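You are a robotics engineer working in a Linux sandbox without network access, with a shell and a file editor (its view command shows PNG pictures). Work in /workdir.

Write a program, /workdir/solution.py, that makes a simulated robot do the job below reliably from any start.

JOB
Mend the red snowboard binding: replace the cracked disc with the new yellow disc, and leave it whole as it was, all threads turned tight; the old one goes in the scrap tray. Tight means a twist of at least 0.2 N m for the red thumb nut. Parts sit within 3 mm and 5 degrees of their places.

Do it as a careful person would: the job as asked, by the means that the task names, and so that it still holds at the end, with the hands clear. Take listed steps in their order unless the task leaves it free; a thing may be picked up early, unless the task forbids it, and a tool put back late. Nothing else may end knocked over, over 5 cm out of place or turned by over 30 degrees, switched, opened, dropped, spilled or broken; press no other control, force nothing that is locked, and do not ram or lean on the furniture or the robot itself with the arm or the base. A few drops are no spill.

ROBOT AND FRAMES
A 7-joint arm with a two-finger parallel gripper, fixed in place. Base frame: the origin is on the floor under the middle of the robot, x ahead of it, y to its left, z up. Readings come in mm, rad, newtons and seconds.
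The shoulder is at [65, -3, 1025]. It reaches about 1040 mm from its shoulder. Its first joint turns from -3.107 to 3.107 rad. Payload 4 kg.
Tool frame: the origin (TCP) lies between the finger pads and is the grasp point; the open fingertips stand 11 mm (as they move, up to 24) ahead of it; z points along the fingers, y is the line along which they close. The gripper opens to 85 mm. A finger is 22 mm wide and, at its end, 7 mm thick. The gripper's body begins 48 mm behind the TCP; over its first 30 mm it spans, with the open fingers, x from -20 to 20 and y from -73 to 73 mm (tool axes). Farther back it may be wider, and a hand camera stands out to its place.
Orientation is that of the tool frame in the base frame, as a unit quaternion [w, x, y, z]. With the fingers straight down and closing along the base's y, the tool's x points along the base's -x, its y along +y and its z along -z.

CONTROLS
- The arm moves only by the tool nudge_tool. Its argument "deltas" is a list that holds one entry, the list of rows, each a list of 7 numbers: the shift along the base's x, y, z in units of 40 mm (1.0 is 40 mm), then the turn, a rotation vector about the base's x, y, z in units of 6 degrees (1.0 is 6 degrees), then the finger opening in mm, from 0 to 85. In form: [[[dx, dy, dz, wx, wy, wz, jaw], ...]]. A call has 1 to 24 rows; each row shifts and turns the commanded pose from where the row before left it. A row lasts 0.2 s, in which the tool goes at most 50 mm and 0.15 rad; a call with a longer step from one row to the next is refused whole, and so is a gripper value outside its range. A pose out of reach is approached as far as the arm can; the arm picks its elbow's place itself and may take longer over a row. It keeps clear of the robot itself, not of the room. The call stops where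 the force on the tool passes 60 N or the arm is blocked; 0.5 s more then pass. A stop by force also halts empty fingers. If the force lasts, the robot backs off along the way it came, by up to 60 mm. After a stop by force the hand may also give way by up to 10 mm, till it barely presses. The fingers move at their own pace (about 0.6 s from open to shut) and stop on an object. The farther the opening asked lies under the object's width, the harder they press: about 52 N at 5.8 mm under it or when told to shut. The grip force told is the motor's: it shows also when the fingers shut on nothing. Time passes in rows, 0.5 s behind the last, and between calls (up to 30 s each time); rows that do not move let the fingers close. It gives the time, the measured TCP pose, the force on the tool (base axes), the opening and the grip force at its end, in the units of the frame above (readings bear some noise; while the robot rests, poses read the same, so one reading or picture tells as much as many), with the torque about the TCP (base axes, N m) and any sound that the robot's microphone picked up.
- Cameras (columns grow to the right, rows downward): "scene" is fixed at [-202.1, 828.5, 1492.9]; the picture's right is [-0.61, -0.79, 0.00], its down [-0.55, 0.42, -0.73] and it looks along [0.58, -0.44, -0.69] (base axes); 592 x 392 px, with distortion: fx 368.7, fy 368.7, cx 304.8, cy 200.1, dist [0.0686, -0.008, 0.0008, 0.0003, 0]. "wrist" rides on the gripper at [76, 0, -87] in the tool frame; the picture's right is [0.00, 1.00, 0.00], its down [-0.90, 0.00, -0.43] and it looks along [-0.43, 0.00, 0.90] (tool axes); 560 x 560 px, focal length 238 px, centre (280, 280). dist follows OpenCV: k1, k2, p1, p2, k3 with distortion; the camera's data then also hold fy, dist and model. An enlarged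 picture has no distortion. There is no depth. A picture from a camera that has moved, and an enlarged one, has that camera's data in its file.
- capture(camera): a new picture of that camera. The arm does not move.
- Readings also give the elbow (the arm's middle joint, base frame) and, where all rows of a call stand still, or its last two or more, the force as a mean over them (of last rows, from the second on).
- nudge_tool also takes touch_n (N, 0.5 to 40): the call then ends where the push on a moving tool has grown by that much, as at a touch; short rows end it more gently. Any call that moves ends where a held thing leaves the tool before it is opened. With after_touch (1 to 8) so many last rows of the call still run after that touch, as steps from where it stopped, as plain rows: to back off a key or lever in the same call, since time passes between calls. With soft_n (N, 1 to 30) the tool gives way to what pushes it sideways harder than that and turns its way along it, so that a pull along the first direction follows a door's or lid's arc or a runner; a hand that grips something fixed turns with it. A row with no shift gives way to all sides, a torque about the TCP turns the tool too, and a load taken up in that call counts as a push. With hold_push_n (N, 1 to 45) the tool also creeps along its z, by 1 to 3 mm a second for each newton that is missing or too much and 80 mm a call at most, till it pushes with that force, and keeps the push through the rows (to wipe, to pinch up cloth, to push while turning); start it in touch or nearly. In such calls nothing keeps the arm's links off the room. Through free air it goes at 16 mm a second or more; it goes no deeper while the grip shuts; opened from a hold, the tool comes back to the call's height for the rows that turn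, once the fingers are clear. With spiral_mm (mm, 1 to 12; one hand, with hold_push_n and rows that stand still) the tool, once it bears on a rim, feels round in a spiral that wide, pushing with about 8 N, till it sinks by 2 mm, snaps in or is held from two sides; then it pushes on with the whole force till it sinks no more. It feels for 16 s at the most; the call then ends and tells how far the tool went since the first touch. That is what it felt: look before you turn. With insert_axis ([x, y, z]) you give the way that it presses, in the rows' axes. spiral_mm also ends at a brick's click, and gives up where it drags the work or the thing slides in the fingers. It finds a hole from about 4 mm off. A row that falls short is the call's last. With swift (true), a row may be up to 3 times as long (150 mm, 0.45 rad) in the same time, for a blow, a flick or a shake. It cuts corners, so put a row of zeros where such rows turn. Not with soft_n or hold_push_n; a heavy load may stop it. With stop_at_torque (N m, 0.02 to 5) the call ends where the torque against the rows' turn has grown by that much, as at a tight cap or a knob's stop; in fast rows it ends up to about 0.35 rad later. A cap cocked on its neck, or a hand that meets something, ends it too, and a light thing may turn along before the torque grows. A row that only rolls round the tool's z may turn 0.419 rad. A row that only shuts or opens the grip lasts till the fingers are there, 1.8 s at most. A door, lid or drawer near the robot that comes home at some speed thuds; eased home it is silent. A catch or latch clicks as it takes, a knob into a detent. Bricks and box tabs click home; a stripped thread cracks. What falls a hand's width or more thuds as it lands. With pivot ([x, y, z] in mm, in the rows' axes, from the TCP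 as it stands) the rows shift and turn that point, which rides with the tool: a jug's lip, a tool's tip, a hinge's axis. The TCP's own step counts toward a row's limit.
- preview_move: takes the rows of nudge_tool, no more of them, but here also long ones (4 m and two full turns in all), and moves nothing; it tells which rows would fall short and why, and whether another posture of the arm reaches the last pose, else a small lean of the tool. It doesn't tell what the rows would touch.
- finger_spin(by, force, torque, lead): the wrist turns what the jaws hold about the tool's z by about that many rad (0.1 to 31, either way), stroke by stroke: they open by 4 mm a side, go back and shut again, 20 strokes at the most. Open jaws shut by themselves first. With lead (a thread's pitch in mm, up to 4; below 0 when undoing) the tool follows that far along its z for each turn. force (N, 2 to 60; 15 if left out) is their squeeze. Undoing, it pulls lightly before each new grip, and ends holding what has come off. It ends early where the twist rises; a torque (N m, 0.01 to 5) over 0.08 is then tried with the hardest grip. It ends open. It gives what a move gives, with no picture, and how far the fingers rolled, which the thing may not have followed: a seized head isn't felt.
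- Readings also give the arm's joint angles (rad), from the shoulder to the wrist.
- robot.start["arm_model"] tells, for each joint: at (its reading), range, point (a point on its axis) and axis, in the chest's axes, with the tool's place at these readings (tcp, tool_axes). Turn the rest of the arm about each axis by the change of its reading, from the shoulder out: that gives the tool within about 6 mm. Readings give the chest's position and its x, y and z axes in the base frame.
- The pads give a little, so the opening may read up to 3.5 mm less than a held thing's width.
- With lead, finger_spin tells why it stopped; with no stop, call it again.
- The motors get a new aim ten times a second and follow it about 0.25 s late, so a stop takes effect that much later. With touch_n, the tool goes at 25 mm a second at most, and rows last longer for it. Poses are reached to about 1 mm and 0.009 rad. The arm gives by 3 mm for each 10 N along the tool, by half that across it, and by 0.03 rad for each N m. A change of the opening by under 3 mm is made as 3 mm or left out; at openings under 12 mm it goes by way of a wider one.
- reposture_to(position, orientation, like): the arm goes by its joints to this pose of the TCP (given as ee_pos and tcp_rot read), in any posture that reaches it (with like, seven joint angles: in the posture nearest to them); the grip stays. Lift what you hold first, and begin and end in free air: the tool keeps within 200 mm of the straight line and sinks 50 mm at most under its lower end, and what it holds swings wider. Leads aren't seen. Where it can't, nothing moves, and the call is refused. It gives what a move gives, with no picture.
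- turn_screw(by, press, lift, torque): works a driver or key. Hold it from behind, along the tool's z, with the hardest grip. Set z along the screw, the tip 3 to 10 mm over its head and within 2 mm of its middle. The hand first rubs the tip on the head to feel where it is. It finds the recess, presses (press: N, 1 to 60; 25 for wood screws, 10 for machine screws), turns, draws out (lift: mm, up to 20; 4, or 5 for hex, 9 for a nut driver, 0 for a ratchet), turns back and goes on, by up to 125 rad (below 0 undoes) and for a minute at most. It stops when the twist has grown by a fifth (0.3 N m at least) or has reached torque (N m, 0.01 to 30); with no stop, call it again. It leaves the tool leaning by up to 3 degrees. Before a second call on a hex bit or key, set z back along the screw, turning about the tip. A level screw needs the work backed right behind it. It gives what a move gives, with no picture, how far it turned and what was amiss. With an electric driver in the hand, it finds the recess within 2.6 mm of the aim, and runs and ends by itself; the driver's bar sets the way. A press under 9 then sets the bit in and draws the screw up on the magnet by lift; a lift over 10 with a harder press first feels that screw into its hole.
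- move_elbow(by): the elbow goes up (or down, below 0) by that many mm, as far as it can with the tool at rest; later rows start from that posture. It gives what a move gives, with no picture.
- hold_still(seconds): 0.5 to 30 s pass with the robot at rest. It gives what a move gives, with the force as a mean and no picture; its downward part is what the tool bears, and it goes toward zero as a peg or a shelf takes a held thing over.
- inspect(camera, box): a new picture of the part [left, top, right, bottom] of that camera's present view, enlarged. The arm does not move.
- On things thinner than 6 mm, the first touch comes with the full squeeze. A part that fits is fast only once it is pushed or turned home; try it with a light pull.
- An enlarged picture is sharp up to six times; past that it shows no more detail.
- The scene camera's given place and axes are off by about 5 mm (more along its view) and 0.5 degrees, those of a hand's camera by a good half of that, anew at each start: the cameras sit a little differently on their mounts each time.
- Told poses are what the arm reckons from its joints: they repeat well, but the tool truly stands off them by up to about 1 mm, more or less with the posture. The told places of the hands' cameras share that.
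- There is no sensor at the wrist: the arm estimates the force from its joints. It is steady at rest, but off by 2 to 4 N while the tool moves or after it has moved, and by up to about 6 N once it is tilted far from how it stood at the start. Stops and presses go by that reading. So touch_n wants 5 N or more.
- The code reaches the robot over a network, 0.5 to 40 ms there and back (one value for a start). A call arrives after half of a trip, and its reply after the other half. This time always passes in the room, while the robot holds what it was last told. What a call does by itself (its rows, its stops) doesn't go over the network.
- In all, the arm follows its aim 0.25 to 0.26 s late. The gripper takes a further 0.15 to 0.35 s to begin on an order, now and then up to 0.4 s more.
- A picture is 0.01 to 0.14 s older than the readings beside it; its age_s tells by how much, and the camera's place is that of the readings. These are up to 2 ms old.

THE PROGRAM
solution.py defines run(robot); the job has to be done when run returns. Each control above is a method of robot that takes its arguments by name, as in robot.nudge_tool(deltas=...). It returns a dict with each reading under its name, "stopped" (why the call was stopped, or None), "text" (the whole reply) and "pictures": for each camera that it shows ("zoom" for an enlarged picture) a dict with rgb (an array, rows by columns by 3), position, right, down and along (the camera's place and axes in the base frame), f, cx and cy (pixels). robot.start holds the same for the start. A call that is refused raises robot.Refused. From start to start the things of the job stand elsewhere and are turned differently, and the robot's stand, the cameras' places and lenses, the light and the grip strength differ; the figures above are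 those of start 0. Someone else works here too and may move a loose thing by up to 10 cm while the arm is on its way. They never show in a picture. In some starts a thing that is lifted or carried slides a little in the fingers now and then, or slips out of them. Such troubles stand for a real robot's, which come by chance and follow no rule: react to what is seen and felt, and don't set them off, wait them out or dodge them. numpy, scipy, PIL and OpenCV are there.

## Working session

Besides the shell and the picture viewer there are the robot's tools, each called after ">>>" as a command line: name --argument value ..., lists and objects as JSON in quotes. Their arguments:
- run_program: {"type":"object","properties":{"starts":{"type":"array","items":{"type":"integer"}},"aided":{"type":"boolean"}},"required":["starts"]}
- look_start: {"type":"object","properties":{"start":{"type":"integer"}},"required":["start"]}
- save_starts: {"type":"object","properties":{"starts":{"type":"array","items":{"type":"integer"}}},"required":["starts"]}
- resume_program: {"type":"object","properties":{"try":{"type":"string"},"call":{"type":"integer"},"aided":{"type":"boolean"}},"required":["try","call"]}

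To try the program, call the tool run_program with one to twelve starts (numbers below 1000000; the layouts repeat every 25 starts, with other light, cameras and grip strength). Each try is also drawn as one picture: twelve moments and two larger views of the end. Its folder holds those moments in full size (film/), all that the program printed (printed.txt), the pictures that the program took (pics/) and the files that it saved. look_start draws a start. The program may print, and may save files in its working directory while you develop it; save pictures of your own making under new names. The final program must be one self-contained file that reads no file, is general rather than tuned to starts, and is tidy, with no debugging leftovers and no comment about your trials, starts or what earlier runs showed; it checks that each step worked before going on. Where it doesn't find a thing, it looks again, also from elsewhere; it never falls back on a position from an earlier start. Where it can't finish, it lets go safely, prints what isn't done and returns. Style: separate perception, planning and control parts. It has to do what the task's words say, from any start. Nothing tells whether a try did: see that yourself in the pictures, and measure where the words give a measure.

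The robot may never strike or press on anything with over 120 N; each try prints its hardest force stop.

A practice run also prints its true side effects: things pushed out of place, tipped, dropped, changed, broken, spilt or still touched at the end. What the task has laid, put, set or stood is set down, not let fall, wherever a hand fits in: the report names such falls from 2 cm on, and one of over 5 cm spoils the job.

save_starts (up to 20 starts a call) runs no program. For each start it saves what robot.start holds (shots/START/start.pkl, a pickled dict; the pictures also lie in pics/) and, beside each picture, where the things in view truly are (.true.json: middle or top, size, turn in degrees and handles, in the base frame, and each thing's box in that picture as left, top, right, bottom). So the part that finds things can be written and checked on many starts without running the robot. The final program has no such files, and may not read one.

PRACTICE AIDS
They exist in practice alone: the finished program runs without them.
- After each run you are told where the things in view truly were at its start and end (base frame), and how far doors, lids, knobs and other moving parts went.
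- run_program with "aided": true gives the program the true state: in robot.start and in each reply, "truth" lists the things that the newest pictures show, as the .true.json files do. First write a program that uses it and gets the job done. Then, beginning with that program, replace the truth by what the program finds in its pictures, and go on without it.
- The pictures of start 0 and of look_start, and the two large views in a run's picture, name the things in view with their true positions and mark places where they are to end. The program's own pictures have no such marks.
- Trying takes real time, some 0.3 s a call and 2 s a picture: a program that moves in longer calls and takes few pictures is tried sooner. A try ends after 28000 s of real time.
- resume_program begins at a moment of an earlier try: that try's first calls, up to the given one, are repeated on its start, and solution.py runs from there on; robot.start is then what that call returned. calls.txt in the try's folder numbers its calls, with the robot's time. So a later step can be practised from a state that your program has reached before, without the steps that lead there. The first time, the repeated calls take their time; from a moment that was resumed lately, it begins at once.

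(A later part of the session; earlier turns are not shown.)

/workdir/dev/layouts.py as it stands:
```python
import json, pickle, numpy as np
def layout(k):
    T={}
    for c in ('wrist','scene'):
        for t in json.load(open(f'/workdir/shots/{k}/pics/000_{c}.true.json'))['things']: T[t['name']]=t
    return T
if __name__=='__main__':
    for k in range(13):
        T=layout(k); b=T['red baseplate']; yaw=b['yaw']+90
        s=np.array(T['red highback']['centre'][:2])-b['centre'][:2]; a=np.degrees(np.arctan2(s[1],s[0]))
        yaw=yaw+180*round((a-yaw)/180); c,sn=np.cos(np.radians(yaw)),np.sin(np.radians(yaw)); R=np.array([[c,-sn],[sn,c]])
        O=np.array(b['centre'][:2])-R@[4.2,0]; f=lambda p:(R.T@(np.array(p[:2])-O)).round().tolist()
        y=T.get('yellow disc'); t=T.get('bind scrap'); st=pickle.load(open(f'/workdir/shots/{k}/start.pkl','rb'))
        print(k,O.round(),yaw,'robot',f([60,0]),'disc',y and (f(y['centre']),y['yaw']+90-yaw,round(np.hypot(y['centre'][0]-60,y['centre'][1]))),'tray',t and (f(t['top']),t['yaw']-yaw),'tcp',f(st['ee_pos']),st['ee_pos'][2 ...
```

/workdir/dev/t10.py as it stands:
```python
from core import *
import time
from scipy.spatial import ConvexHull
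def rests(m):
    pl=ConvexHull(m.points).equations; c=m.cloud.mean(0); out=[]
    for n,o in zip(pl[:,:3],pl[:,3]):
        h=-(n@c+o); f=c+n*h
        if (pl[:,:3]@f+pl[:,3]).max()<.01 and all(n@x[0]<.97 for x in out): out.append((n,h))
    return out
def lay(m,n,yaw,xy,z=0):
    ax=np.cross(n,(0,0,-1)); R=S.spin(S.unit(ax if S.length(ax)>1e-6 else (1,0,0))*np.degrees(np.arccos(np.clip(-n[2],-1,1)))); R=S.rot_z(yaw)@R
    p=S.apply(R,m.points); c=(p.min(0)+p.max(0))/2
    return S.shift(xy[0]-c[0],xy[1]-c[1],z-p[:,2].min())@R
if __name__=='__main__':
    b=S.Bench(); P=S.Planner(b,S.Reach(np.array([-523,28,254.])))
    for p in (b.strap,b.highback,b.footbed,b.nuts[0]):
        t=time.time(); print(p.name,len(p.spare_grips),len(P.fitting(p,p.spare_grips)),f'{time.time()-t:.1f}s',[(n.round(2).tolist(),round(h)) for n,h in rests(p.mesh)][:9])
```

```bash
cd /workdir; sed -n 400,540p src/h_job.py; cat dev/dbg.py dev/inject.py dev/mki.py dev/core.py dev/mk.sh dev/brief.sh dev/ed.py
```

```text
    def slide_to(self, goal):
        self.arm.feel(goal @ self.hold, 15)
        self.follow()
        self.let_go(self.grip.opening)
        return True

    # ---------------------------------------------------------------- the nuts

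    def unscrew(self, nut):
        """Turn the nut in the fingers off its stud, if it is on one, and lift it."""
        if nut.is_over_home():
            self.hold = hand_pose((0, 0, NUT_GRIP), 0)
            for stroke in range(14):
                if stroke:
                    self.regrip(-WIDEST_TWIST)
                self.arm.roll_to(WIDEST_TWIST, 0.9)
                if (stroke > 4 or not nut.fast) and not self.arm.is_held_down():
                    break
            self.follow()
            nut.fast = False
        return self.lift(nut)

    def regrip(self, twist, point=None):
        """Open, roll back, and shut on the nut again, there or with the TCP at `point`."""
        self.arm.set_jaw(34)
        if point is not None:
            self.arm.settle(hand_pose(point, lean_and_facing(self.arm.aim)[1]))
        self.arm.roll_to(twist)
        self.arm.set_jaw(0)

    def start_thread(self, goal):
        """Set the nut on its stud and give it one stroke; returns whether the thread has taken it."""
        nut = self.load
        goal = goal @ rot_z(self.reach.outward(goal[:3, 3]) + WIDEST_TWIST - lean_and_facing(goal @ self.hold)[1])
        self.hover(goal, nut.entry + 5)
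        for _ in range(2):
            if self.arm.feel(raised(goal, nut.entry - 3) @ self.hold, 6) < 6:
                break
        start = raised(self.arm.aim, -1.5)
        self.arm.send([about(goal[:3, 3], rot_z(-angle)) @ start for angle in np.arange(0, 2 * WIDEST_TWIST + 1, 8)])
        return self.arm.is_held_down()

    def screw_on(self, goal):
        """Run the nut down its stud and tighten it; returns whether it got tight at the bottom."""
        nut = self.load
        if not any(self.start_thread(goal) for _ in range(4)):
            return self.put_aside()
        for stroke in range(6):
            self.regrip(WIDEST_TWIST, None if stroke else apply(goal, (0, 0, nut.entry - 0.5 + NUT_GRIP)))
            if self.arm.roll_to(-WIDEST_TWIST, -0.9, stop_at_torque=0.3):
                break
        tight = self.arm.tighten(NUT_TORQUE) and self.arm.tool[2, 3] < goal[2, 3] + NUT_GRIP + 3
        nut.pose, nut.fast = goal, tight
        self.let_go(self.grip.opening)
        if not tight:
            self.locate(nut)
        return tight

    # ---------------------------------------------------------------- the discs

    def scrap_old_disc(self):
        tray, disc = self.bench.tray, self.bench.old_disc
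        for _ in range(4):
            self.bring(disc, self.tray_places(), self.lay_in_tray)
            if not self.confirm(tray, sure=SURE_OF_TRAY):
                self.find_tray()
            if length(disc.middle - tray.middle) < 32:
                return
        raise Trouble("the cracked disc does not stay in the scrap tray")

    def tray_places(self):
        return [self.bench.tray.pose @ shift(0, 0, 3.5) @ turn for turn in yaws(360, 30)]

    def lay_in_tray(self, goal):
        """Bring the load over the tray, follow the tray if it has been moved, and set the load down."""
        tray = self.bench.tray
        for _ in range(3):
            self.go(raised(goal, 38) @ self.hold)
            if not self.confirm(tray, sure=SURE_OF_TRAY):
                self.find_tray()
            if length((tray.pose - goal)[:2, 3]) < 5:
                self.set_down(goal)
                return True
            goal = self.carry_on(self.tray_places())
            if goal is None:
                break
        self.put_aside()
        return True

    def seat(self, goal):
        """Put the disc over the studs; returns whether it lies flat in the baseplate."""
        disc = self.load
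        for _ in range(4):
            self.hover(goal, disc.entry + 4)
            if self.lower_into(goal):
                disc.pose = goal
                self.let_go(self.grip.opening)
                if not self.look_at(disc):
                    self.search(disc)
                seated = within(disc.pose, goal, 2.5, 4)
                disc.pose = goal if seated else disc.pose
                return seated
            self.arm.move(raised(self.arm.tool, 15))
        return self.put_aside()

    # ---------------------------------------------------------------- the parts that click in

    def refit(self, part):
        part.home = self.bench.baseplate.pose
        self.bring(part, [part.home], self.click_home)

    def check(self):
        """See that all stands as it should, with the hand well clear of it."""
        bench = self.bench
        for part in (bench.strap, bench.highback, bench.footbed):
            if not (self.look_at(part) and within(part.pose, HOME, 3, 5, part.mesh.middle)):
                raise Trouble(f"the {part.name} is not seen in its place")


def run(robot):
    job = Job(robot)
    steps = list(job.steps())
    for done, (_, step) in enumerate(steps):
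        try:
            step()
        except (Trouble, robot.Refused) as trouble:
            job.give_up()
            print(f"Stopped: {trouble}. Not done: " + "; ".join(name for name, _ in steps[done:]) + ".")
            return
    print("The binding is mended and the cracked disc lies in the scrap tray.")
# ---- debugging harness (never part of the final program)
import pickle, time, functools, traceback
np.set_printoptions(suppress=True, linewidth=200, precision=1)
LOG=open('log.txt','w')
DBG = dict(job=None, n=0, truth={}, depth=0, t0=time.time())
def pp(P): return 'None' if P is None else f"{P[:3,3].round(1)}{rotvec(P).round(1)}".replace('  ',' ')
def say(*a):
    j=DBG['job']; print(f"[{j.arm.reply['time_s']:.0f}]"+' '*DBG['depth'],*a,flush=True,file=LOG)
def state():
    a=DBG['job'].arm; lean,fac=lean_and_facing(a.tool)
    return f"p={a.tool[:3,3]} l={lean[:2].round()} f={fac:.0f} F={a.force.round()} w={a.width}"
TN={'strap':'red strap','highback':'red highback','footbed':'red-striped footbed','thumb nut':'red thumb nut','cracked disc':'cracked disc','yellow disc':'yellow disc','scrap tray':'bind scrap','baseplate':'red baseplate'}
def true_of(part):
    a=DBG['job'].arm; out=[]
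    for x in DBG['truth'] or []:
        if x['name'].startswith(TN.get(part.name,'?')):
            out.append((apply(inv(a.frame),x.get('centre',x.get('top'))),x))
    if not out or part.pose is None: return ''
    c,x=min(out,key=lambda o:length(o[0]-part.middle))
    return f"TRUTH-err {(part.middle-c).round(1)} dyaw {wrap(heading((a.frame@part.pose)[:3,0])-x.get('yaw',0),90):.1f} tilt {tilt_of(part.pose):.1f}/{x.get('tilt')}"
class Spy:
    def __init__(s,r): s.r=r; s.start=r.start; s.Refused=r.Refused
    def __getattr__(s,n):
        f=getattr(s.r,n)
        def g(**k):
            r=f(**k)
            if r.get('truth') and n in('capture','inspect'):
                t=r['truth']; DBG['truth']=t['things'] if isinstance(t,dict) else t
            if n=='move_elbow': say('move_elbow',k,np.degrees(r['joint angles']).round())
            if n not in('capture','inspect','preview_move'):
                ex=[l[:130] for l in r['text'].split('\n') if l and not l.startswith(('time_s','ee_pos','tcp_rot','wrist_','grip_w','grasp_f','joint a','elbow','chest','truth','joints allow','mean force','stops so far'))]; ex=[l.split('; the commanded')[0].replace('changed by as much as was asked','touch') for l in ex]
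                if ex and DBG['job']: print(f"[{r['time_s']:.0f}]"+' '*DBG['depth'],'  !',' | '.join(ex).replace('the force on the tool','F'),flush=True,file=LOG)
            return r
        return g
def overlay(views,bodies,name):
    ims=[]
    for v in views:
        im=np.ascontiguousarray((255*(np.clip(v.image[...,:3],0,255)/255)**.8).astype(np.uint8))
        cov=Cover(v,bodies+v.hand())
        if bodies:
            o=Outline(v,*bodies[0],cov)
            for q in o.pixels: cv2.circle(im,tuple(q.round().astype(int).tolist()),1,(0,255,0),-1)
        ims.append(im)
    cv2.imwrite(name+'.jpg',np.hstack(ims)[...,::-1],[cv2.IMWRITE_JPEG_QUALITY,80])
def dump(tag,views,mesh,pose,others,**extra):
    DBG['n']+=1; name=f"{DBG['n']:03d}_{tag}"; j=DBG['job']
    overlay(views,([(mesh,pose)] if pose is not None else [])+list(others),name)
    pickle.dump(dict(views=[dict(pic=v.pic,pose=v.pose,tool=v.tool,jaw=v.jaw,balance=v.balance) for v in views],pose=pose,frame=j.arm.frame,post=j.reach.post,
        parts=[(p.name,p.pose) for p in j.bench.parts],truth=DBG['truth'],load=j.load and j.load.name,**extra),open(name+'.pkl','wb'))
    return name[:3]
_vi=View.__init__
def _v(s,picture,pose,balance=(1,1,1),tool=None,jaw=None): _vi(s,picture,pose,balance,tool,jaw); s.pic=picture; s.balance=balance; DBG['view']=s
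View.__init__=_v
_fit=fit
def fit(*a,**k):
    r=_fit(*a,**k); DBG['fit']=(a[0],a[1],r[0],a[3],r[1],a[2]); return r
_rec=recognise
def recognise(views,mesh,material,others,point,*a,**k):
    t=time.time(); r=_rec(views,mesh,material,others,point,*a,**k); say('recognise',dump('rec',views,mesh,r[0],others,point=point,material=material),np.round(point),pp(r[0]),round(r[1],2),f'{time.time()-t:.0f}s'); return r
_fih=find_in_hand
def find_in_hand(view,mesh,pose,others):
    r=_fih(view,mesh,pose,others); d=inv(view.tool)@r[0]@inv(pose)@view.tool
    say('in-hand',dump('hand',[view],mesh,r[0],others,start=pose),'moved',pp(d),round(r[1],2)); return r
_spots=spots
def spots(view,mesh,material,others,*a,**k):
    r=_spots(view,mesh,material,others,*a,**k)
    if DBG['job'] and not DBG.get('quiet'): say('spots',dump('spots',[view],mesh,None,[],material=material),[p.round().tolist() for p in r])
    return r
def trace(cls,name,after=None,before=True):
    if not hasattr(cls,name): return
    f=getattr(cls,name)
    @functools.wraps(f)
    def g(s,*a,**k):
        if before: say(name,*[x.name for x in a if isinstance(x,Part)])
        DBG['depth']+=1
        try: r=f(s,*a,**k)
        except Exception as e:
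            DBG['depth']-=1
            if not getattr(e,'said',0): say('EXC in',name,repr(e),state()); e.said=1
            raise
        DBG['depth']-=1
        if after: after(s,r,*a)
        return r
    setattr(cls,name,g)
def _conf(s,r,part,*a):
    if 'fit' in DBG and part.pose is not None:
        v,m,p,o,ag,p0=DBG['fit']; say('confirm',part.name,dump('conf',v,m,p,o,start=p0),r,round(ag,2),'moved',np.round(apart(p,p0,m.middle),1),pp(p),true_of(part))
def _cal(s,r,*a):
    v,m,p,o,ag,p0=DBG['fit']; say('calibrate',dump('cal',v,m,HOME,o),pp(p),round(ag,2),'post',s.reach.post.round(),'z',s.arm.frame[2,3].round(2),true_of(s.bench.baseplate))
trace(Worker,'calibrate',_cal,False); trace(Worker,'confirm',_conf,False)
trace(Worker,'search',lambda s,r,p,*a:say('found',pp(p.pose),true_of(p))); trace(Worker,'bring')
trace(Worker,'take',lambda s,r,p,t:say('take',r,'cost',round(t.cost),state(),'goal',pp(t.goal)),False)
trace(Worker,'sight_load',lambda s,r:say('  load',pp(s.load.pose),true_of(s.load)),False)
trace(Worker,'let_go',lambda s,r,*a:say('let go',state()),False)
for n in ('press','is_held_down','tighten','feel'): trace(Arm,n,lambda s,r,*a,n=n:say(n,np.round(r,1) if n=='feel' else r,state()),False)
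def _tr(s,r,*a):
    sag=s.reach.elbow_sag(s.tool,apply(inv(s.frame),s.reply['elbow']))
    if sag>20: say('sag',round(sag),np.degrees(s.reply['joint angles']).round(),state())
trace(Arm,'travel',_tr,False)
trace(Worker,'find_tray',lambda s,r:say('tray',pp(s.bench.tray.pose),true_of(s.bench.tray)))
trace(Worker,'lower_into',lambda s,r,*a:say('lower_into',r,state()),False)
_ji=Job.__init__
def _j(s,robot): _ji(s,robot); DBG['job']=s
Job.__init__=_j
_run=run
def run(robot):
    try: _run(Spy(robot))
    except Exception: traceback.print_exc(); traceback.print_exc(file=LOG)
    print('real',round(time.time()-DBG['t0']),'cpu',round(time.process_time()))
for n in ('lift','set_down'): trace(Worker,n,lambda s,r,*a,n=n:r or say(n,'FAILED',state()),False)
for n in ('start_thread','screw_on','seat','click_home'): trace(Job,n,lambda s,r,*a,n=n:say(n,r if r else 'FAILED'),False)
trace(Job,'measure_baseplate',lambda s,r:say('baseplate',pp(s.bench.baseplate.pose)),False)
trace(Worker,'put_aside')
_so=Planner.stopover
def _s(s,part,goals):
    t=time.time(); r=_so(s,part,goals); say('STOPOVER',part.name,pp(part.pose),'->',r and (pp(r.goal),pp(r.grip.pose),round(r.cost)),f'{time.time()-t:.0f}s'); return r
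Planner.stopover=_s
# ---- practice only: drop loads on purpose to exercise the recoveries
KEYS=__KEYS__
PLAN=__PLAN__
STOP=__STOP__
_travel=Arm.travel
def _inj(s,corners,step):
    j=DBG['job']
    if 'todo' not in DBG:
        p=s.robot.start['pictures']['scene']; k=min(KEYS,key=lambda k:length(np.subtract(KEYS[k],[*p['position'],p['f']]))); DBG['todo']=[list(x) for x in PLAN.get(k,[])]
    if j.load and apart(s.aim,corners[-1])[0]>60:
        for item in DBG['todo']:
            if item[0]==j.load.name:
                item[1]-=1
                if item[1]==0:
                    poses=[]
                    for a,b in zip([s.aim]+corners,corners): poses+=s.reach.route(a,b,step)+[b]
                    xy=np.array([length((q-poses[0])[:2,3]) for q in poses]); cut=int(np.argmax(xy>=item[2]*xy.max()))
                    cut=max(cut-2,0); s.send(poses[:cut]); s.jaw=min(s.width+14,85); s.send(poses[cut:cut+4] or [s.aim]*2)
                    say('INJECT drop',j.load.name,state()); raise Slipped
    return _travel(s,corners,step)
Arm.travel=_inj
_steps=Job.steps
def _st(s):
    for name,step in _steps(s):
        if STOP and name.startswith(STOP): break
        yield name,step
    yield 'last look',lambda:s.face((0,-40,0),380) and s.eyes.wrist()
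Job.steps=_st
import sys,pickle,os
plan,stop=eval(sys.argv[1]),sys.argv[2]
keys={}
for k in plan:
    p=pickle.load(open(f'/workdir/shots/{k}/start.pkl','rb'))['pictures']['scene']; keys[k]=[*map(float,p['position']),float(p['f'])]
open('/tmp/inj.py','w').write(open('/workdir/dev/inject.py').read().replace('__KEYS__',repr(keys)).replace('__PLAN__',repr(plan)).replace('__STOP__',repr(stop)))
os.system('/workdir/dev/mk.sh dev/dbg.py /tmp/inj.py')
import sys, types, glob, pickle
sys.path.insert(0,'/workdir/dev')
import numpy as np, cv2
np.set_printoptions(suppress=True, precision=2, linewidth=200)
S=types.ModuleType('S')
exec(compile(''.join(open(f).read() for f in sorted(glob.glob('/workdir/src/*.py'))),'S','exec'),S.__dict__)
def draw(view, bodies, scale=1, outl=None, hand=False):
    im=(255*(np.clip(view.image[...,:3],0,255)/255)**.75).astype(np.uint8)
    im=cv2.resize(im,None,fx=scale,fy=scale,interpolation=cv2.INTER_CUBIC)
    cov=S.Cover(view,list(bodies)+view.hand())
    for m,p in bodies:
        o=S.Outline(view,m,p,cov)
        for q,h in zip(o.pixels,o.hued): cv2.circle(im,tuple(((q+.5)*scale-.5).round().astype(int).tolist()),1 if scale>1 else 0,(0,255,0) if h else (0,255,255),-1)
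    if hand:
        g=np.stack(np.meshgrid(np.arange(0,560,5),np.arange(0,560,5)),-1).reshape(-1,2)
        for q in g[cov.first(g)[1]==S.HAND]: cv2.circle(im,tuple((q*scale).astype(int).tolist()),0,(255,0,255),-1)
    return im
def sheet(ims, cols=3, f='/workdir/pics/m.png'):
    h=max(i.shape[0] for i in ims); w=max(i.shape[1] for i in ims)
    W=np.zeros((h*((len(ims)+cols-1)//cols),w*cols,3),np.uint8)
    for k,i in enumerate(ims): W[(k//cols)*h:(k//cols)*h+i.shape[0],(k%cols)*w:(k%cols)*w+i.shape[1]]=i
    cv2.imwrite(f,W[...,::-1])

MOUNT=np.eye(4); MOUNT[:3,:3]=np.array([[0,1,0],[-.9029,0,-.4299],[-.4299,0,.9029]]).T; MOUNT[:3,3]=76.3,0,-86.8
def told(pic):
    C=np.eye(4); C[:3,:3]=np.array([pic['right'],pic['down'],pic['along']]).T; C[:3,3]=pic['position']; return C
def load(f,mount=MOUNT,frame=np.eye(4),balance=(1,1,1)):
    d=pickle.load(open(f,'rb')); T=S.inv(frame)@d['tool']
    scene=d['pic']['rgb'].shape[0]!=560
    v=S.View(d['pic'],S.inv(d['frame']@frame)@told(d['pic']) if scene else T@mount,balance,T,d['jaw']); v.d=d; return v
def pp(P): return f"{P[:3,3].round(2)} {S.rotvec(P).round(2)}"
def case(f):
    d=pickle.load(open(f,'rb')); d['V']=[S.View(v['pic'],v['pose'],v['balance'],v['tool'],v['jaw']) for v in d['views']]
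    b=S.Bench()
    for p,(n,pose) in zip(b.parts,d['parts']): p.pose=pose
    d['bench']=b; d['T']={x['name']:x for x in d['truth'] or []}; return d
def agree_im(d, mesh=None, k=0):
    b=d['bench']; v=d['V'][k]; pose=d['pose']
    part=min((p for p in b.parts[1:] if p.pose is not None),key=lambda p:np.abs(p.pose-pose).sum()+(0 if mesh is None or p.name==mesh else 1e6))
    cov=S.Cover(v,[(part.mesh,pose)]+b.bodies(part)+v.hand()); w=max(3.0,v.scale(S.apply(pose,part.mesh.middle)))
    o=S.Outline(v,part.mesh,pose,cov).search(w); ok=o.found&(np.abs(o.misses(S.inv(v.pose)@pose))<w/2)
    im=np.ascontiguousarray((255*(np.clip(v.image[...,:3],0,255)/255)**.8).astype(np.uint8))
    for q,g,h in zip(o.pixels,ok,o.hued):
        if h: cv2.circle(im,tuple(q.round().astype(int).tolist()),1 if g else 2,(0,255,0) if g else (0,0,255),-1)
    return im
#!/bin/bash
# mk.sh [files] : sources + given dev files -> solution.py
cd /workdir; python3 - "$@" <<'P'
import sys,glob
t='\n\n'.join(open(f).read().strip('\n')+'\n' for f in sorted(glob.glob('src/*.py'))+sys.argv[1:])
open('solution.py','w').write(t); compile(t,'solution.py','exec')
P
#!/bin/bash
# brief.sh run : the unusual lines of each log
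for d in $(ls -dv /workdir/runs/$1_start*); do echo "== $(basename $d) $(tail -1 $d/log.txt | cut -c1-8) $(head -c 300 $d/printed.txt | tr '\n' ' ')"
python3 - $d <<'P'
import sys,re
L=open(sys.argv[1]+'/log.txt').read().split('\n')
for l in L:
    odd=re.search(r'EXC|FAILED|STOPOVER|put_aside|False|Error|INJECT|search (?!yellow)|left the tool|thud|crack\b|blocked|force',l) and 'is_held_down' not in l
    m=re.search(r'in-hand \d+ moved \[(.*?)\]\[(.*?)\] ([\d.]+)',l)
    if m: odd=max(abs(float(x)) for x in m[1].split())>2.5 or max(abs(float(x)) for x in m[2].split())>3 or float(m[3])<.62
    m=re.search(r'confirm.* True ([\d.]+) moved \[(.*?)\]',l)
    if m: odd=float(m[1])<.76 or float(m[2].split()[0])>3
    if odd: print(re.sub(' +',' ',l)[:190])
P
done
def sub(p,a,b):
    p='/workdir/'+p; t=open(p).read(); assert t.count(a)==1,(p,a,t.count(a)); open(p,'w').write(t.replace(a,b))
def between(p,a,b,new):
    p='/workdir/'+p; t=open(p).read(); i=t.index(a); j=t.index(b,i) if b else len(t); open(p,'w').write(t[:i]+new+t[j:])
```

```bash
cd /workdir; cat dev/t11.py; cat dev/t3.py; cat dev/t13.py | head -50; nproc; free -g | head -2
```

```text
from t10 import *
rng=np.random.default_rng(int(sys.argv[1])); name=sys.argv[2]
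for trial in range(int(sys.argv[3])):
    post=np.array([[-523,28,254.],[-622,-72,254],[-455,-80,254],[-572,-122,254]][trial%4])
    b=S.Bench(); P=S.Planner(b,S.Reach(post))
    b.new_disc.pose=S.shift(100,340,-32.5); b.tray.pose=S.shift(-70,400,-32)
    p=getattr(b,name) if name!='nut' else b.nuts[0]
    if name!='strap': b.strap.pose=b.strap.park; b.strap.fast=False
    if name=='nut':
        for q in (b.highback,b.footbed): q.pose=q.park; q.fast=False
    R=[r for r in rests(p.mesh) if abs(r[0][2])<(.7 if name!='nut' else .1)]; n=R[rng.integers(len(R))][0]
    room=S.Room(b.bodies(p))
    while True:
        pose=lay(p.mesh,n,rng.uniform(0,360) if rng.random()<.4 else rng.normal(0,15),(rng.uniform(-40,40),rng.uniform(-190,-100)))
        c=S.apply(pose,p.mesh.cloud)
        if room.misses(c[c[:,2]>5],2): break
    p.pose=pose; out=[]; t=time.time(); goals=[p.park] if trial%2 else [p.home]
    for k in range(4):
        r=P.transfer(p,p.pose,goals,p.grips)
        if r: out.append(f'direct {r.cost:.0f}'); break
        r=P.stopover(p,goals)
        if r is None: out.append('NONE'); break
        out.append(f"-> {S.apply(r.goal,p.mesh.middle).round()} tilt {S.tilt_of(r.goal):.0f} leans {S.tilt_of(p.pose@r.grip.pose@S.DOWNWARD):.0f}/{S.tilt_of(r.goal@r.grip.pose@S.DOWNWARD):.0f} w{r.grip.width} c{r.cost:.0f}"); p.pose=r.goal
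        if any(r.goal is g for g in goals): break
    print(post[:2],n.round(1),S.apply(pose,p.mesh.middle).round(),out,f'{time.time()-t:.0f}s',flush=True)
from core import *
import time
from layouts import layout
b=S.Bench(); t=time.time(); [p.mesh.cloud for p in b.parts]; print('clouds',time.time()-t,[len(p.mesh.cloud) for p in b.parts],len(S.hand_mesh(48).cloud))
for k in range(13):
    T=layout(k); bp=T['red baseplate']; yaw=bp['yaw']+90
    s=np.array(T['red highback']['centre'][:2])-bp['centre'][:2]; yaw+=180*round((S.heading(s)-yaw)/180)
    F=S.shift(*bp['centre'][:2],772)@S.rot_z(yaw)@S.shift(-4.2,0,0); post=S.apply(S.inv(F),(60,0,1025))
    b=S.Bench(); R=S.Reach(post); P=S.Planner(b,R); out=[]; t=time.time()
    y=T.get('yellow disc'); tr=T.get('bind scrap')
    if y: b.new_disc.pose=S.shift(*S.apply(S.inv(F),y['centre'])[:2],-32.5)@S.rot_z(y['yaw']+90-yaw)
    if tr: b.tray.pose=S.shift(*S.apply(S.inv(F),tr['top'])[:2],-32)@S.rot_z(tr['yaw']-yaw)
    def do(p,goals):
        r=P.transfer(p,p.pose,goals,p.grips)
        if r is None: out.append(p.name[:4]+' NONE'); p.pose=goals[0]; return
        w=P.way(S.raised(p.pose,p.entry+4 if p.fast else 12)@r.grip.pose,S.raised(r.goal,12 if p.fast else p.entry+10)@r.grip.pose,(r.grip.width,)*2,p,r.grip.pose)
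        out.append(f"{p.name[:4]} {r.cost:.0f} z{(w[0]@S.inv(r.grip.pose))[2,3]-max(p.pose[2,3],r.goal[2,3]):.0f}"+('!' if max(R.strain(x) for x in w)==np.inf else '')); p.pose=r.goal; p.fast=False
    for p in (b.strap,b.highback,b.footbed,*b.nuts): do(p,[p.park])
    if tr: do(b.old_disc,[b.tray.pose@S.shift(0,0,3.5)@S.rot_z(a) for a in range(0,360,30)])
    else: b.old_disc.pose=None
    if y: do(b.new_disc,[S.HOME,S.rot_z(180)])
    for p in (*b.nuts,b.footbed,b.highback,b.strap): do(p,[p.home@t for t in S.yaws(360,30)] if p in b.nuts else [S.HOME])
    print(k,post[:2].round(),out,round(time.time()-t,1))
# moved loose things: does the planner get them to their goals?
from core import *
import time
POSTS=[[-523,28],[-622,-72],[-455,-80],[-572,-122],[-522,78],[-622,-23],[-472,-72],[-573,-23]]
rng=np.random.default_rng(int(sys.argv[1])); name=sys.argv[2]
class W(S.Job):
    def __init__(s,b,P): s.bench,s.planner,s.log=b,P,[]
    def take(s,part,t): s.load=part; s.t=t; s.log.append(f"{part.name[:5]}:{S.tilt_of(part.pose@t.grip.pose@S.DOWNWARD):.0f}->{S.apply(t.goal,part.mesh.middle)[:2].round().astype(int)}"); return True
    def lift(s,p): p.fast=False; return True
    def set_down(s,g): s.load.pose=g; return True
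    def click_home(s,g): s.load.pose=g; s.load.fast=True; return True
def slide(b,p):
    room=S.Room(b.bodies(p)); z0=S.apply(p.pose,p.mesh.points)[:,2].min()
    room.points=room.points[(room.points[:,2]>z0+2.5)]; room.points=np.vstack([room.points]+[room.points[room.points[:,2]<z0+40]*(1,1,0)+(0,0,z0+5)]*(name=='nut'))
    for _ in range(200):
        a=rng.uniform(0,2*np.pi); d=np.array([np.cos(a),np.sin(a),0]); L=rng.uniform(40,100); turn=rng.uniform(-90,90); best=None; hop=rng.random()<.5
        for u in np.arange(2,L,2):
            q=S.shift(*d*u)@S.about(p.middle,S.rot_z(turn*u/100))@p.pose; c=S.apply(q,p.mesh.cloud[::2]); m=S.apply(q,p.mesh.middle)
            if not room.misses(c,6) or (z0>-10 and (abs(m[0])>88 or m[1]>200)) or not -130<m[0]<230:
                if hop: continue
                break
            best=q,u
        if best and best[1]>30: return best[0]
bad=0; N=int(sys.argv[3]); kinds={}
for trial in range(N):
    post=np.array(POSTS[trial%8]+[254.]); b=S.Bench(); P=S.Planner(b,S.Reach(post))
    b.new_disc.pose=S.HOME; b.tray.pose=S.shift(-70,400,-32)@S.rot_z(90); b.old_disc.pose=b.tray.pose@S.shift(0,0,3.5)
    if len(sys.argv)>5:
        b.footbed.park=S.shift(0,135,-5)
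        for q,xy in zip(b.nuts,eval(sys.argv[5])): q.park=S.shift(*xy)
    for q in (b.strap,b.highback,b.footbed,*b.nuts): q.pose=q.park; q.fast=False
    order=[*b.nuts,b.footbed,b.highback,b.strap]
    p=b.nuts[rng.integers(2)] if name=='nut' else getattr(b,name)
    if name=='new_disc':
        from layouts import layout
        while 1:
            T=layout(int(rng.integers(13)))
            if 'yellow disc' in T and 'bind scrap' in T: break
        bp=T['red baseplate']; yaw=bp['yaw']+90
        s=np.array(T['red highback']['centre'][:2])-bp['centre'][:2]; yaw+=180*round((S.heading(s)-yaw)/180)
        F=S.shift(*bp['centre'][:2],772)@S.rot_z(yaw)@S.shift(-4.2,0,0); post=P.reach.post=S.apply(S.inv(F),(60,0,1025)); y=T['yellow disc']; tr=T['bind scrap']
        p.pose=S.shift(*S.apply(S.inv(F),y['centre'])[:2],-32.5)@S.rot_z(y['yaw']+90-yaw); b.tray.pose=S.shift(*S.apply(S.inv(F),tr['top'])[:2],-32)@S.rot_z(tr['yaw']-yaw); b.old_disc.pose=b.tray.pose@S.shift(0,0,3.5)
    else:
        for q in order[:order.index(p)]: q.pose=q.home; q.fast=True
    q=slide(b,p)
    if q is None: print('stuck'); continue
    p.note(q,p.pose); at=p.middle.round(); w=W(b,P); t=time.time()
    goals=[p.home@t for t in S.yaws(360,30)] if name=='nut' else [S.HOME,S.rot_z(180)] if name=='new_disc' else [p.home]
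    try: w.bring(p,goals,w.click_home); ok=True
    except S.Trouble as e: ok=False; bad+=1
2
               total        used        free      shared  buff/cache   available
Mem:               3           0           3           0           0           3
```

```bash
cd /workdir; ls runs/021_start7 | head -80; for s in 0 1 2 3 4 5 6 7 8 9 10 11; do echo "== $s"; grep -E "INJECT|found|STOPOVER|EXC" runs/021_start$s/log.txt | cut -c1-170 | head -8; done
```

```text
001_spots.jpg
001_spots.pkl
002_rec.jpg
002_rec.pkl
003_cal.jpg
004_cal.jpg
005_spots.jpg
005_spots.pkl
006_rec.jpg
006_rec.pkl
007_spots.jpg
007_spots.pkl
008_rec.jpg
008_rec.pkl
009_hand.jpg
009_hand.pkl
010_hand.jpg
010_hand.pkl
011_spots.jpg
011_spots.pkl
012_rec.jpg
012_rec.pkl
013_rec.jpg
013_rec.pkl
014_conf.jpg
014_conf.pkl
015_hand.jpg
015_hand.pkl
016_hand.jpg
016_hand.pkl
017_conf.jpg
017_conf.pkl
018_hand.jpg
018_hand.pkl
019_hand.jpg
019_hand.pkl
020_hand.jpg
020_hand.pkl
021_conf.jpg
021_conf.pkl
022_hand.jpg
022_hand.pkl
023_hand.jpg
023_hand.pkl
024_spots.jpg
024_spots.pkl
025_rec.jpg
025_rec.pkl
026_rec.jpg
026_rec.pkl
027_rec.jpg
028_rec.jpg
calls.txt
film.png
log.txt
printed.txt
solution.py
== 0
[49] found [192.2 171.5 -31.8][ -0.3 -0.3 105.1] TRUTH-err [-0.   0.4  0.6] dyaw -0.1 tilt 0.4/0
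[69]   INJECT drop strap p=[ -35.  -137.6  127.8] l=[ 0. -0.] f=90 F=[-1.  0.  1.] w=58.0
[69]  EXC in set_down Slipped() p=[ -35.  -137.6  127.8] l=[ 0. -0.] f=90 F=[-1.  0.  1.] w=58.0
[84]  found [ -0.1 -38.7 -0.1][15.5 -0.9 -6.1] TRUTH-err [ 0.4 -0.1 -0.6] dyaw -0.4 tilt 15.5/16
[182]   INJECT drop footbed p=[ 9.7 67.2 83. ] l=[-0.  0.] f=-0 F=[-1. -1.  0.] w=68.4
[182]  EXC in set_down Slipped() p=[ 9.7 67.2 83. ] l=[-0.  0.] f=-0 F=[-1. -1.  0.] w=68.4
[195]  found [-94.4  0.4 -19.1][-2.5 99.5 -2.5] TRUTH-err [-80.1   0.1 -48.4] dyaw 17.8 tilt 99.5/0
[195]  STOPOVER footbed [-94.4  0.4 -19.1][-2.5 99.5 -2.5] -> None 0s
== 1
[55] found [184.4 246. -31.6][ -0.1 -0.4 120.1] TRUTH-err [-0.   1.1  0.9] dyaw 0.4 tilt 0.3/0
[79]   INJECT drop strap p=[  70.1 -158.5  126.7] l=[-0.  0.] f=90 F=[-1.  1.  0.] w=57.3
[79]  EXC in set_down Slipped() p=[  70.1 -158.5  126.7] l=[-0.  0.] f=90 F=[-1.  1.  0.] w=57.3
[94]  found [ 46.9 -177.8 -17.5][-0. -0.2 -1.1] TRUTH-err [ 0.5  0.5 -0.9] dyaw 0.2 tilt 0.2/0
[169]   INJECT drop footbed p=[  9.6 113.   83.3] l=[ 0. -0.] f=-0 F=[ 0.  0. -0.] w=68.4
[169]  EXC in set_down Slipped() p=[  9.6 113.   83.3] l=[ 0. -0.] f=-0 F=[ 0.  0. -0.] w=68.4
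[242]  found [ 3.1 37.6 9.8][18.  0.9 -5.7] TRUTH-err [-0.   0.1 -0.1] dyaw 0.9 tilt 18.1/18
[242]  STOPOVER footbed [ 3.1 37.6 9.8][18.  0.9 -5.7] -> ('[ 0. 135. -5.][0. 0. 0.]', '[66. 0. 37.][180.  0.  0.]', 3) 0s
== 2
[49] found [217.6 327.6 -31.7][ -0.1  -0.1 -109.1] TRUTH-err [-0.2 -0.4  0.4] dyaw -0.6 tilt 0.1/0
[71]   INJECT drop strap p=[-34.7 -91.4 126.7] l=[-0. -0.] f=90 F=[-1. -1. -1.] w=58.0
[71]  EXC in set_down Slipped() p=[-34.7 -91.4 126.7] l=[-0. -0.] f=90 F=[-1. -1. -1.] w=58.0
[86]  found [-37. -15.9 -27. ][ 6.3 51.5 -0.7] TRUTH-err [-0.5 -0.1  0. ] dyaw 5.7 tilt 51.9/53
[86]  STOPOVER strap [-37. -15.9 -27. ][ 6.3 51.5 -0.7] -> ('[ -9.1 -95.6 -25.7][ 45.2 35.3 -83.9]', '[-62.5  9.2 90.3][82.7 42.1 42.1]', 3) 6s
[129]   found [-37.2 -15.8 -26.8][ 6.4 51.5 -0.7] TRUTH-err [-0.7 -0.1  0.2] dyaw 5.8 tilt 51.9/53
[178]   found [-36.7 -14.7 -27.1][ 6.7 51.2 -2.1] TRUTH-err [-0.6  0.8  0. ] dyaw 5.1 tilt 51.6/52
[178]  STOPOVER strap [-36.7 -14.7 -27.1][ 6.7 51.2 -2.1] -> ('[ -0.4 -143.4 -26. ][ 32.9 42.9 -57.8]', '[-61.1 10.9 90.3][84.7 36. 36. ]', 3) 3s
== 3
[55] found [117.3 487.7 -31.1][ -0.1 -0.1 -64.2] TRUTH-err [-0.2 -0.2  0.8] dyaw -0.0 tilt 0.1/0
[109]   INJECT drop highback p=[  21.  -108.7  152.5] l=[24. -5.] f=62 F=[-2.  2. -1.] w=20.1
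[109]  EXC in set_down Slipped() p=[  21.  -108.7  152.5] l=[24. -5.] f=62 F=[-2.  2. -1.] w=20.1
[128]  found [-23.3 -20.1 -2.7][ 0.7 -1.5 -6.9] TRUTH-err [ 0.2  0.8 -0.3] dyaw 0.3 tilt 1.7/2
== 4
[48] found [182.5 318.8 -30.9][ 0.  0.2 156. ] TRUTH-err [ 0.6 -0.6  1.1] dyaw 0.0 tilt 0.2/0
[95]   INJECT drop highback p=[ -29.8 -160.8  149.7] l=[23. -5.] f=62 F=[0. 1. 0.] w=20.0
[95]  EXC in set_down Slipped() p=[ -29.8 -160.8  149.7] l=[23. -5.] f=62 F=[0. 1. 0.] w=20.0
[110]  found [-79.7 -90.6 83.9][ 22.7 78. -14.8] TRUTH-err [-0.3 -0.1 -0.7] dyaw 38.0 tilt 81.0/81
[110]  STOPOVER highback [-79.7 -90.6 83.9][ 22.7 78. -14.8] -> ('[-152.7 -160.  -35.5][0. 0. 0.]', '[ 25.8 -62.5 40.8][155.9  0.  90. ]', 3) 4s
== 5
[45] found [130.8 358.7 -31.9][ -0.1 -0.2 -25.8] TRUTH-err [ 0.4 -0.8  0.7] dyaw 0.8 tilt 0.2/0
[96]   INJECT drop highback p=[ -64.3 -197.8  151.3] l=[24. -5.] f=62 F=[-0.  0.  2.] w=20.0
[96]  EXC in set_down Slipped() p=[ -64.3 -197.8  151.3] l=[24. -5.] f=62 F=[-0.  0.  2.] w=20.0
[110]  found [-100.8 -157.3  83.8][ 8.3 80.5 -3.6] TRUTH-err [ 0.2 -0.5  0.1] dyaw 23.0 tilt 80.9/81
[110]  STOPOVER highback [-100.8 -157.3  83.8][ 8.3 80.5 -3.6] -> ('[0. 0. 0.][0. 0. 0.]', '[38.8 64.2 57.8][149.9 -16.3 86.5]', 5) 2s
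[348]     found [-101.3 -153.9  83.8][ 7.7 80.6 -3.7] TRUTH-err [-0.4 -0.  -0. ] dyaw 19.9 tilt 81.0/81
[348]  STOPOVER highback [-101.3 -153.9  83.8][ 7.7 80.6 -3.7] -> ('[0. 0. 0.][0. 0. 0.]', '[38.8 64.2 57.8][149.9 -16.3 86.5]', 5) 2s
[565]     found [ -81.4 -145.6  83.4][-7.7 80.5 2.6] TRUTH-err [-0.2 -0.2 -0.2] dyaw -22.3 tilt 80.9/81
== 6
[86] found [162.3 312.8 -31.9][ -0.3 -0.1 127.1] TRUTH-err [0.8 0.7 1.4] dyaw -0.1 tilt 0.3/0
[108]   INJECT drop strap p=[ -35.2 -157.7  127. ] l=[-15.  -0.] f=90 F=[ 0. -1. -2.] w=57.9
[108]  EXC in set_down Slipped() p=[ -35.2 -157.7  127. ] l=[-15.  -0.] f=90 F=[ 0. -1. -2.] w=57.9
[123]  found [ 0.1 -46.2 -0.1][15.9 -0.5 -0.6] TRUTH-err [ 1.8  0.3 -0.1] dyaw -0.9 tilt 15.9/16
[221]   INJECT drop footbed p=[ 9.9 90.1 82.6] l=[-0.  0.] f=-0 F=[ 1. -1. -1.] w=68.5
[221]  EXC in set_down Slipped() p=[ 9.9 90.1 82.6] l=[-0.  0.] f=-0 F=[ 1. -1. -1.] w=68.5
[233]  found [-89.8 -24.3 -3.8][-27.1 95.5 -11.5] TRUTH-err [-73.3 -33.  -35.8] dyaw -19.9 tilt 99.1/4
[233]  STOPOVER footbed [-89.8 -24.3 -3.8][-27.1 95.5 -11.5] -> None 0s
== 7
[45] found [182.1 389.8 -31.2][-0.3 0.2 6.3] TRUTH-err [ 0.3 -0.5  0.9] dyaw 0.7 tilt 0.3/0
[68]   INJECT drop strap p=[ -34.4 -159.2  125.6] l=[-0. -0.] f=90 F=[-0.  2.  1.] w=57.9
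[68]  EXC in set_down Slipped() p=[ -34.4 -159.2  125.6] l=[-0. -0.] f=90 F=[-0.  2.  1.] w=57.9
[84]  found [  3.3 -102.8 -15.7][ 0.9 -0. -0.8] TRUTH-err [-0.2 -0.5 -1.4] dyaw 0.5 tilt 0.9/2
[180]   INJECT drop footbed p=[10.  44.6 83.5] l=[ 0. -0.] f=-0 F=[0. 1. 1.] w=68.5
[180]  EXC in set_down Slipped() p=[10.  44.6 83.5] l=[ 0. -0.] f=-0 F=[0. 1. 1.] w=68.5
[221]  found [-93.9 -3. -19.9][-0.8 98.6 -0. ] TRUTH-err [-80.1  -3.2 -49.2] dyaw 4.2 tilt 98.6/0
[221]  STOPOVER footbed [-93.9 -3. -19.9][-0.8 98.6 -0. ] -> None 0s
== 8
[49] found [127.2 388.4 -31.1][ 0.5 0.6 17.1] TRUTH-err [ 0.1 -1.   0.5] dyaw -0.2 tilt 0.8/0
[98]   INJECT drop highback p=[ -12.1 -143.8  151.7] l=[24. -5.] f=62 F=[ 2. -0.  0.] w=20.0
[98]  EXC in set_down Slipped() p=[ -12.1 -143.8  151.7] l=[24. -5.] f=62 F=[ 2. -0.  0.] w=20.0
[112]  found [ -79. -103.3  85.2][19.7 78.8 -7.1] TRUTH-err [-1.1 -0.6  0.3] dyaw -43.7 tilt 81.1/81
[112]  STOPOVER highback [ -79. -103.3  85.2][19.7 78.8 -7.1] -> ('[0. 0. 0.][0. 0. 0.]', '[ 37.8 -64.4 55.9][-142.9 -15.5 -96.4]', 4) 2s
[341]  STOPOVER highback [ -77.8 -103.7  84.8][19.4 78.9 -7.5] -> ('[0. 0. 0.][0. 0. 0.]', '[ 37.8 -64.4 55.9][-142.9 -15.5 -96.4]', 4) 2s
[520]  STOPOVER highback [ -76.7 -104.9  84.6][18.9 79.1 -7.2] -> ('[0. 0. 0.][0. 0. 0.]', '[ 37.8 -64.4 55.9][-142.9 -15.5 -96.4]', 4) 2s
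[732]  STOPOVER highback [ -75.5 -105.4  84.4][18.4 79.2 -7.1] -> ('[0. 0. 0.][0. 0. 0.]', '[ 37.8 -64.4 55.9][-142.9 -15.5 -96.4]', 4) 2s
== 9
[49] found [193.4 328. -31.6][ 0.4 -0.2 70.9] TRUTH-err [-0.   0.5  0.8] dyaw -0.5 tilt 0.4/0
[99]   INJECT drop highback p=[ -63.8 -197.7  151.9] l=[24. -5.] f=62 F=[ 1. -0. -0.] w=20.0
[99]  EXC in set_down Slipped() p=[ -63.8 -197.7  151.9] l=[24. -5.] f=62 F=[ 1. -0. -0.] w=20.0
[113]  found [ -77.2 -132.2  84.3][-1.6 81.  1.5] TRUTH-err [0.4 1.  0.5] dyaw -1.8 tilt 81.0/81
[113]  STOPOVER highback [ -77.2 -132.2  84.3][-1.6 81.  1.5] -> ('[ -86.2 -161.4  83.7][-1.6 81.  1.5]', '[27. 62.5 42.6][161.8  0.  78.9]', 1) 2s
[160]  STOPOVER highback [ -84.6 -156.1  84.8][-1.4 81.2 -0.7] -> ('[0. 0. 0.][0. 0. 0.]', '[40. 63.9 59.6][156.2 -17.  76.2]', 5) 2s
[328]  STOPOVER highback [ -83.9 -154.  83.5][-2.9 80.4 -1.4] -> ('[0. 0. 0.][0. 0. 0.]', '[40. 63.9 59.6][156.2 -17.  76.2]', 5) 2s
[519]  STOPOVER highback [ -84.2 -161.4  83.4][-4.1 80.3 -0.3] -> ('[0. 0. 0.][0. 0. 0.]', '[40. 63.9 59.6][156.2 -17.  76.2]', 5) 2s
== 10
[46] found [164.4 319.7 -32.3][ 0.1 -0.1 8.9] TRUTH-err [-0.1 -0.5  0.1] dyaw -0.5 tilt 0.2/0
[67]   INJECT drop strap p=[ -34.8 -113.8  126.8] l=[ 0. -0.] f=90 F=[ 1. -0.  1.] w=58.0
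[67]  EXC in set_down Slipped() p=[ -34.8 -113.8  126.8] l=[ 0. -0.] f=90 F=[ 1. -0.  1.] w=58.0
[344]  EXC in search Trouble('the strap is nowhere to be found') p=[ 40.  512.1 239.7] l=[ 25. -26.] f=43 F=[-0.  0. -0.] w=85.3
== 11
[46] found [107.6 375. -31.9][ -0.4  -0.2 -143.6] TRUTH-err [-0.1 -0.5 -0.6] dyaw 0.6 tilt 0.3/0
[97]   INJECT drop highback p=[ 37.5 -89.8 151.9] l=[23. -5.] f=62 F=[-1.  0.  1.] w=20.1
[97]  EXC in set_down Slipped() p=[ 37.5 -89.8 151.9] l=[23. -5.] f=62 F=[-1.  0.  1.] w=20.1
[113]  found [60.2 6.5 52.3][ 4.7 80.9 1.2] TRUTH-err [-0.5 -0.3 -0.7] dyaw 24.0 tilt 81.1/81
[113]  STOPOVER highback [60.2 6.5 52.3][ 4.7 80.9 1.2] -> ('[ -86.2 -161.  83.6][ 4.7 80.9 1.2]', '[23.7 62.5 32.5][125.  0. 129.5]', 5) 4s
[165]  STOPOVER highback [ -84. -159.1  84.2][ 4.6 81.1 0.1] -> ('[0. 0. 0.][0. 0. 0.]', '[37.8 64.4 55.9][142.9 -15.5 96.4]', 4) 3s
[328]  STOPOVER highback [ -83.7 -160.7  83.4][ 4.7 80.7 0.5] -> ('[0. 0. 0.][0. 0. 0.]', '[37.8 64.4 55.9][142.9 -15.5 96.4]', 4) 2s
[550]  STOPOVER highback [ -82.7 -161.1  83.4][ 4.6 80.7 0.7] -> ('[0. 0. 0.][0. 0. 0.]', '[37.8 64.4 55.9][142.9 -15.5 96.4]', 4) 2s
```

```bash
cd /workdir; sed -n '/INJECT drop footbed/,$p' runs/021_start7/log.txt | cut -c1-200 | head -20; sed -n '/INJECT drop footbed/,$p' runs/021_start0/log.txt | cut -c1-200 | head; sed -n '/INJECT drop footbed/,$p' runs/021_start1/log.txt | cut -c1-200 | head -30; ls runs/021_start{0,1,6}/*rec.pkl
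```

```text
[180]   INJECT drop footbed p=[10.  44.6 83.5] l=[ 0. -0.] f=-0 F=[0. 1. 1.] w=68.5
[180]  EXC in set_down Slipped() p=[10.  44.6 83.5] l=[ 0. -0.] f=-0 F=[0. 1. 1.] w=68.5
[182]  let go p=[  9.7  44.5 128.1] l=[ 0. -0.] f=-0 F=[-0.  3.  0.] w=74.2
[182]  search footbed
[185]   spots 024 [[328.0, 241.0, -10.0], [-74.0, -8.0, -10.0], [323.0, 22.0, -10.0], [58.0, -8.0, -10.0]]
[191]   sag 25 [ 86.  65.  41.  47. -14.  37. -33.] p=[238.6 254.3 140.5] l=[ -7. -44.] f=-9 F=[ 0.  1. -2.] w=85.1
[192]   recognise 025 [328. 241. -10.] [260.1 168.  31.7][  0.   0. -107.6] 0.13 2s
[192]   recognise 026 [328. 241. -10.] [333.4 164.6 18.4][ 92. -48.1 -79.5] 0.2 3s
[221]   recognise 027 [-68.  -5.  10.] [-128.8  -0.   1.5][ -0.  -0. -179.7] 0.49 3s
[221]   recognise 028 [-68.  -5.  10.] [-93.9 -3. -19.9][-0.8 98.6 -0. ] 0.88 3s
[221]  found [-93.9 -3. -19.9][-0.8 98.6 -0. ] TRUTH-err [-80.1  -3.2 -49.2] dyaw 4.2 tilt 98.6/0
[221]  STOPOVER footbed [-93.9 -3. -19.9][-0.8 98.6 -0. ] -> None 0s
[221] EXC in bring Trouble('the footbed lies where the hand cannot take it') p=[-52.3  18.2 182.8] l=[ 4. -3.] f=57 F=[ 0.  0. -0.] w=85.1
[182]   INJECT drop footbed p=[ 9.7 67.2 83. ] l=[-0.  0.] f=-0 F=[-1. -1.  0.] w=68.4
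[182]  EXC in set_down Slipped() p=[ 9.7 67.2 83. ] l=[-0.  0.] f=-0 F=[-1. -1.  0.] w=68.4
[184]  let go p=[  9.7  67.3 128.6] l=[-0.  0.] f=-0 F=[-1. -1. -1.] w=74.5
[184]  search footbed
[187]   spots 024 [[-75.0, -11.0, -10.0], [306.0, 70.0, -10.0], [58.0, -9.0, -10.0]]
[195]   recognise 025 [-69.  -6.  10.] [-127.5  0.5  5. ][ -0.  -0.1 179.8] 0.5 2s
[195]   recognise 026 [-69.  -6.  10.] [-94.4  0.4 -19.1][-2.5 99.5 -2.5] 0.85 3s
[195]  found [-94.4  0.4 -19.1][-2.5 99.5 -2.5] TRUTH-err [-80.1   0.1 -48.4] dyaw 17.8 tilt 99.5/0
[195]  STOPOVER footbed [-94.4  0.4 -19.1][-2.5 99.5 -2.5] -> None 0s
[195] EXC in bring Trouble('the footbed lies where the hand cannot take it') p=[-51.9  16.4 178. ] l=[ 4. -3.] f=51 F=[-0. -1.  0.] w=85.3
[169]   INJECT drop footbed p=[  9.6 113.   83.3] l=[ 0. -0.] f=-0 F=[ 0.  0. -0.] w=68.4
[169]  EXC in set_down Slipped() p=[  9.6 113.   83.3] l=[ 0. -0.] f=-0 F=[ 0.  0. -0.] w=68.4
[171]  let go p=[  9. 113. 128.] l=[ 0. -0.] f=-0 F=[-1. -0.  0.] w=74.4
[171]  search footbed
[174]   spots 026 [[-71.0, 18.0, -10.0], [329.0, 82.0, -10.0], [63.0, 9.0, -10.0], [337.0, 301.0, -10.0]]
[182]   recognise 027 [-65.  24.  10.] [-116.6  36.2  12.6][ 0.2 -0.1 178. ] 0.48 2s
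[182]   recognise 028 [-65.  24.  10.] [-86.7 42.7 -7.7][ 8.8 95.  4. ] 0.6 3s
[206]   sag 28 [ 25.  48. -36.  94. -27.  -3.  60.] p=[235.5  39.6 135.5] l=[ 22. -45.] f=26 F=[-1.  2. -0.] w=85.2
[210]    move_elbow {'by': 70.41259871207987} [ 85.  47.  27.  82.  27.  19. -64.]
[214]   recognise 029 [329.  82. -10.] [400.8 62.5 62.3][ -0.  0. 146.6] 0.16 2s
[214]   recognise 030 [329.  82. -10.] [356.5 63.  -8.8][137.5 -16.9 -91.7] 0.33 3s
[242]   recognise 031 [62. 15. 10.] [ 3.7 26.7 13.7][ 0.3 0.5 -5.2] 0.45 2s
[242]   recognise 032 [62. 15. 10.] [ 3.1 37.6 9.8][18.  0.9 -5.7] 0.96 6s
[242]  found [ 3.1 37.6 9.8][18.  0.9 -5.7] TRUTH-err [-0.   0.1 -0.1] dyaw 0.9 tilt 18.1/18
[242]  STOPOVER footbed [ 3.1 37.6 9.8][18.  0.9 -5.7] -> ('[ 0. 135. -5.][0. 0. 0.]', '[66. 0. 37.][180.  0.  0.]', 3) 0s
[268]   confirm footbed 033 True 0.87 moved [0.4 0.2] [ 3.5 37.7 9.8][18.  0.7 -5.8] TRUTH-err [ 0.3  0.2 -0.1] dyaw 0.7 tilt 18.0/18
[275]   feel 0.8 p=[69.3 20.3 42.7] l=[18. -0.] f=-6 F=[-1.  1. -1.] w=70.5
[277]  take True cost 3 p=[69.6 20.1 43.3] l=[18. -0.] f=-6 F=[-1.  1. -1.] w=61.5 goal [ 0. 135. -5.][0. 0. 0.]
[279]    in-hand 034 moved [-0.8 -0.5 0.7][ 0.4 -0.4 -0.4] 0.93
[279]     load [ 2.7 38. 21.1][18.3 0.8 -5.4] TRUTH-err [-0.3  0.5  0.1] dyaw 1.2 tilt 18.3/18
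[283]    in-hand 035 moved [ 0.2 0. -0.2][0.2 0.1 0. ] 0.95
[283]     load [ 1. 134.6 16. ][-0. -0.3 0.1] TRUTH-err [-0.6 -0.4  0.2] dyaw 0.4 tilt 0.3/1
[284]   feel 1.3 p=[ 68.  135.2  39.7] l=[-1. -1.] f=-0 F=[-0.  1.  1.] w=61.5
[286]      ! stopped in row 4: F touch
[286]   feel 6.2 p=[ 68.3 135.   32.6] l=[-0. -1.] f=-0 F=[ 0. -0.  0.] w=61.5
[288]   let go p=[ 67.1 135.5  77.7] l=[-1. -1.] f=-0 F=[-1. -0.  1.] w=69.9
[289]   confirm footbed 036 True 0.94 moved [1.9 0.4] [ 1.9 135.2 -4.8][-0. -0.1 0.4] TRUTH-err [0.4 0.3 0.4] dyaw 0.7 tilt 0.1/0
runs/021_start0/002_rec.pkl
runs/021_start0/006_rec.pkl
runs/021_start0/008_rec.pkl
runs/021_start0/012_rec.pkl
runs/021_start0/013_rec.pkl
runs/021_start1/002_rec.pkl
runs/021_start1/006_rec.pkl
runs/021_start1/007_rec.pkl
runs/021_start1/008_rec.pkl
runs/021_start1/009_rec.pkl
runs/021_start1/011_rec.pkl
runs/021_start1/015_rec.pkl
runs/021_start6/002_rec.pkl
runs/021_start6/006_rec.pkl
runs/021_start6/008_rec.pkl
runs/021_start6/009_rec.pkl
runs/021_start6/010_rec.pkl
runs/021_start6/014_rec.pkl
runs/021_start6/015_rec.pkl
```

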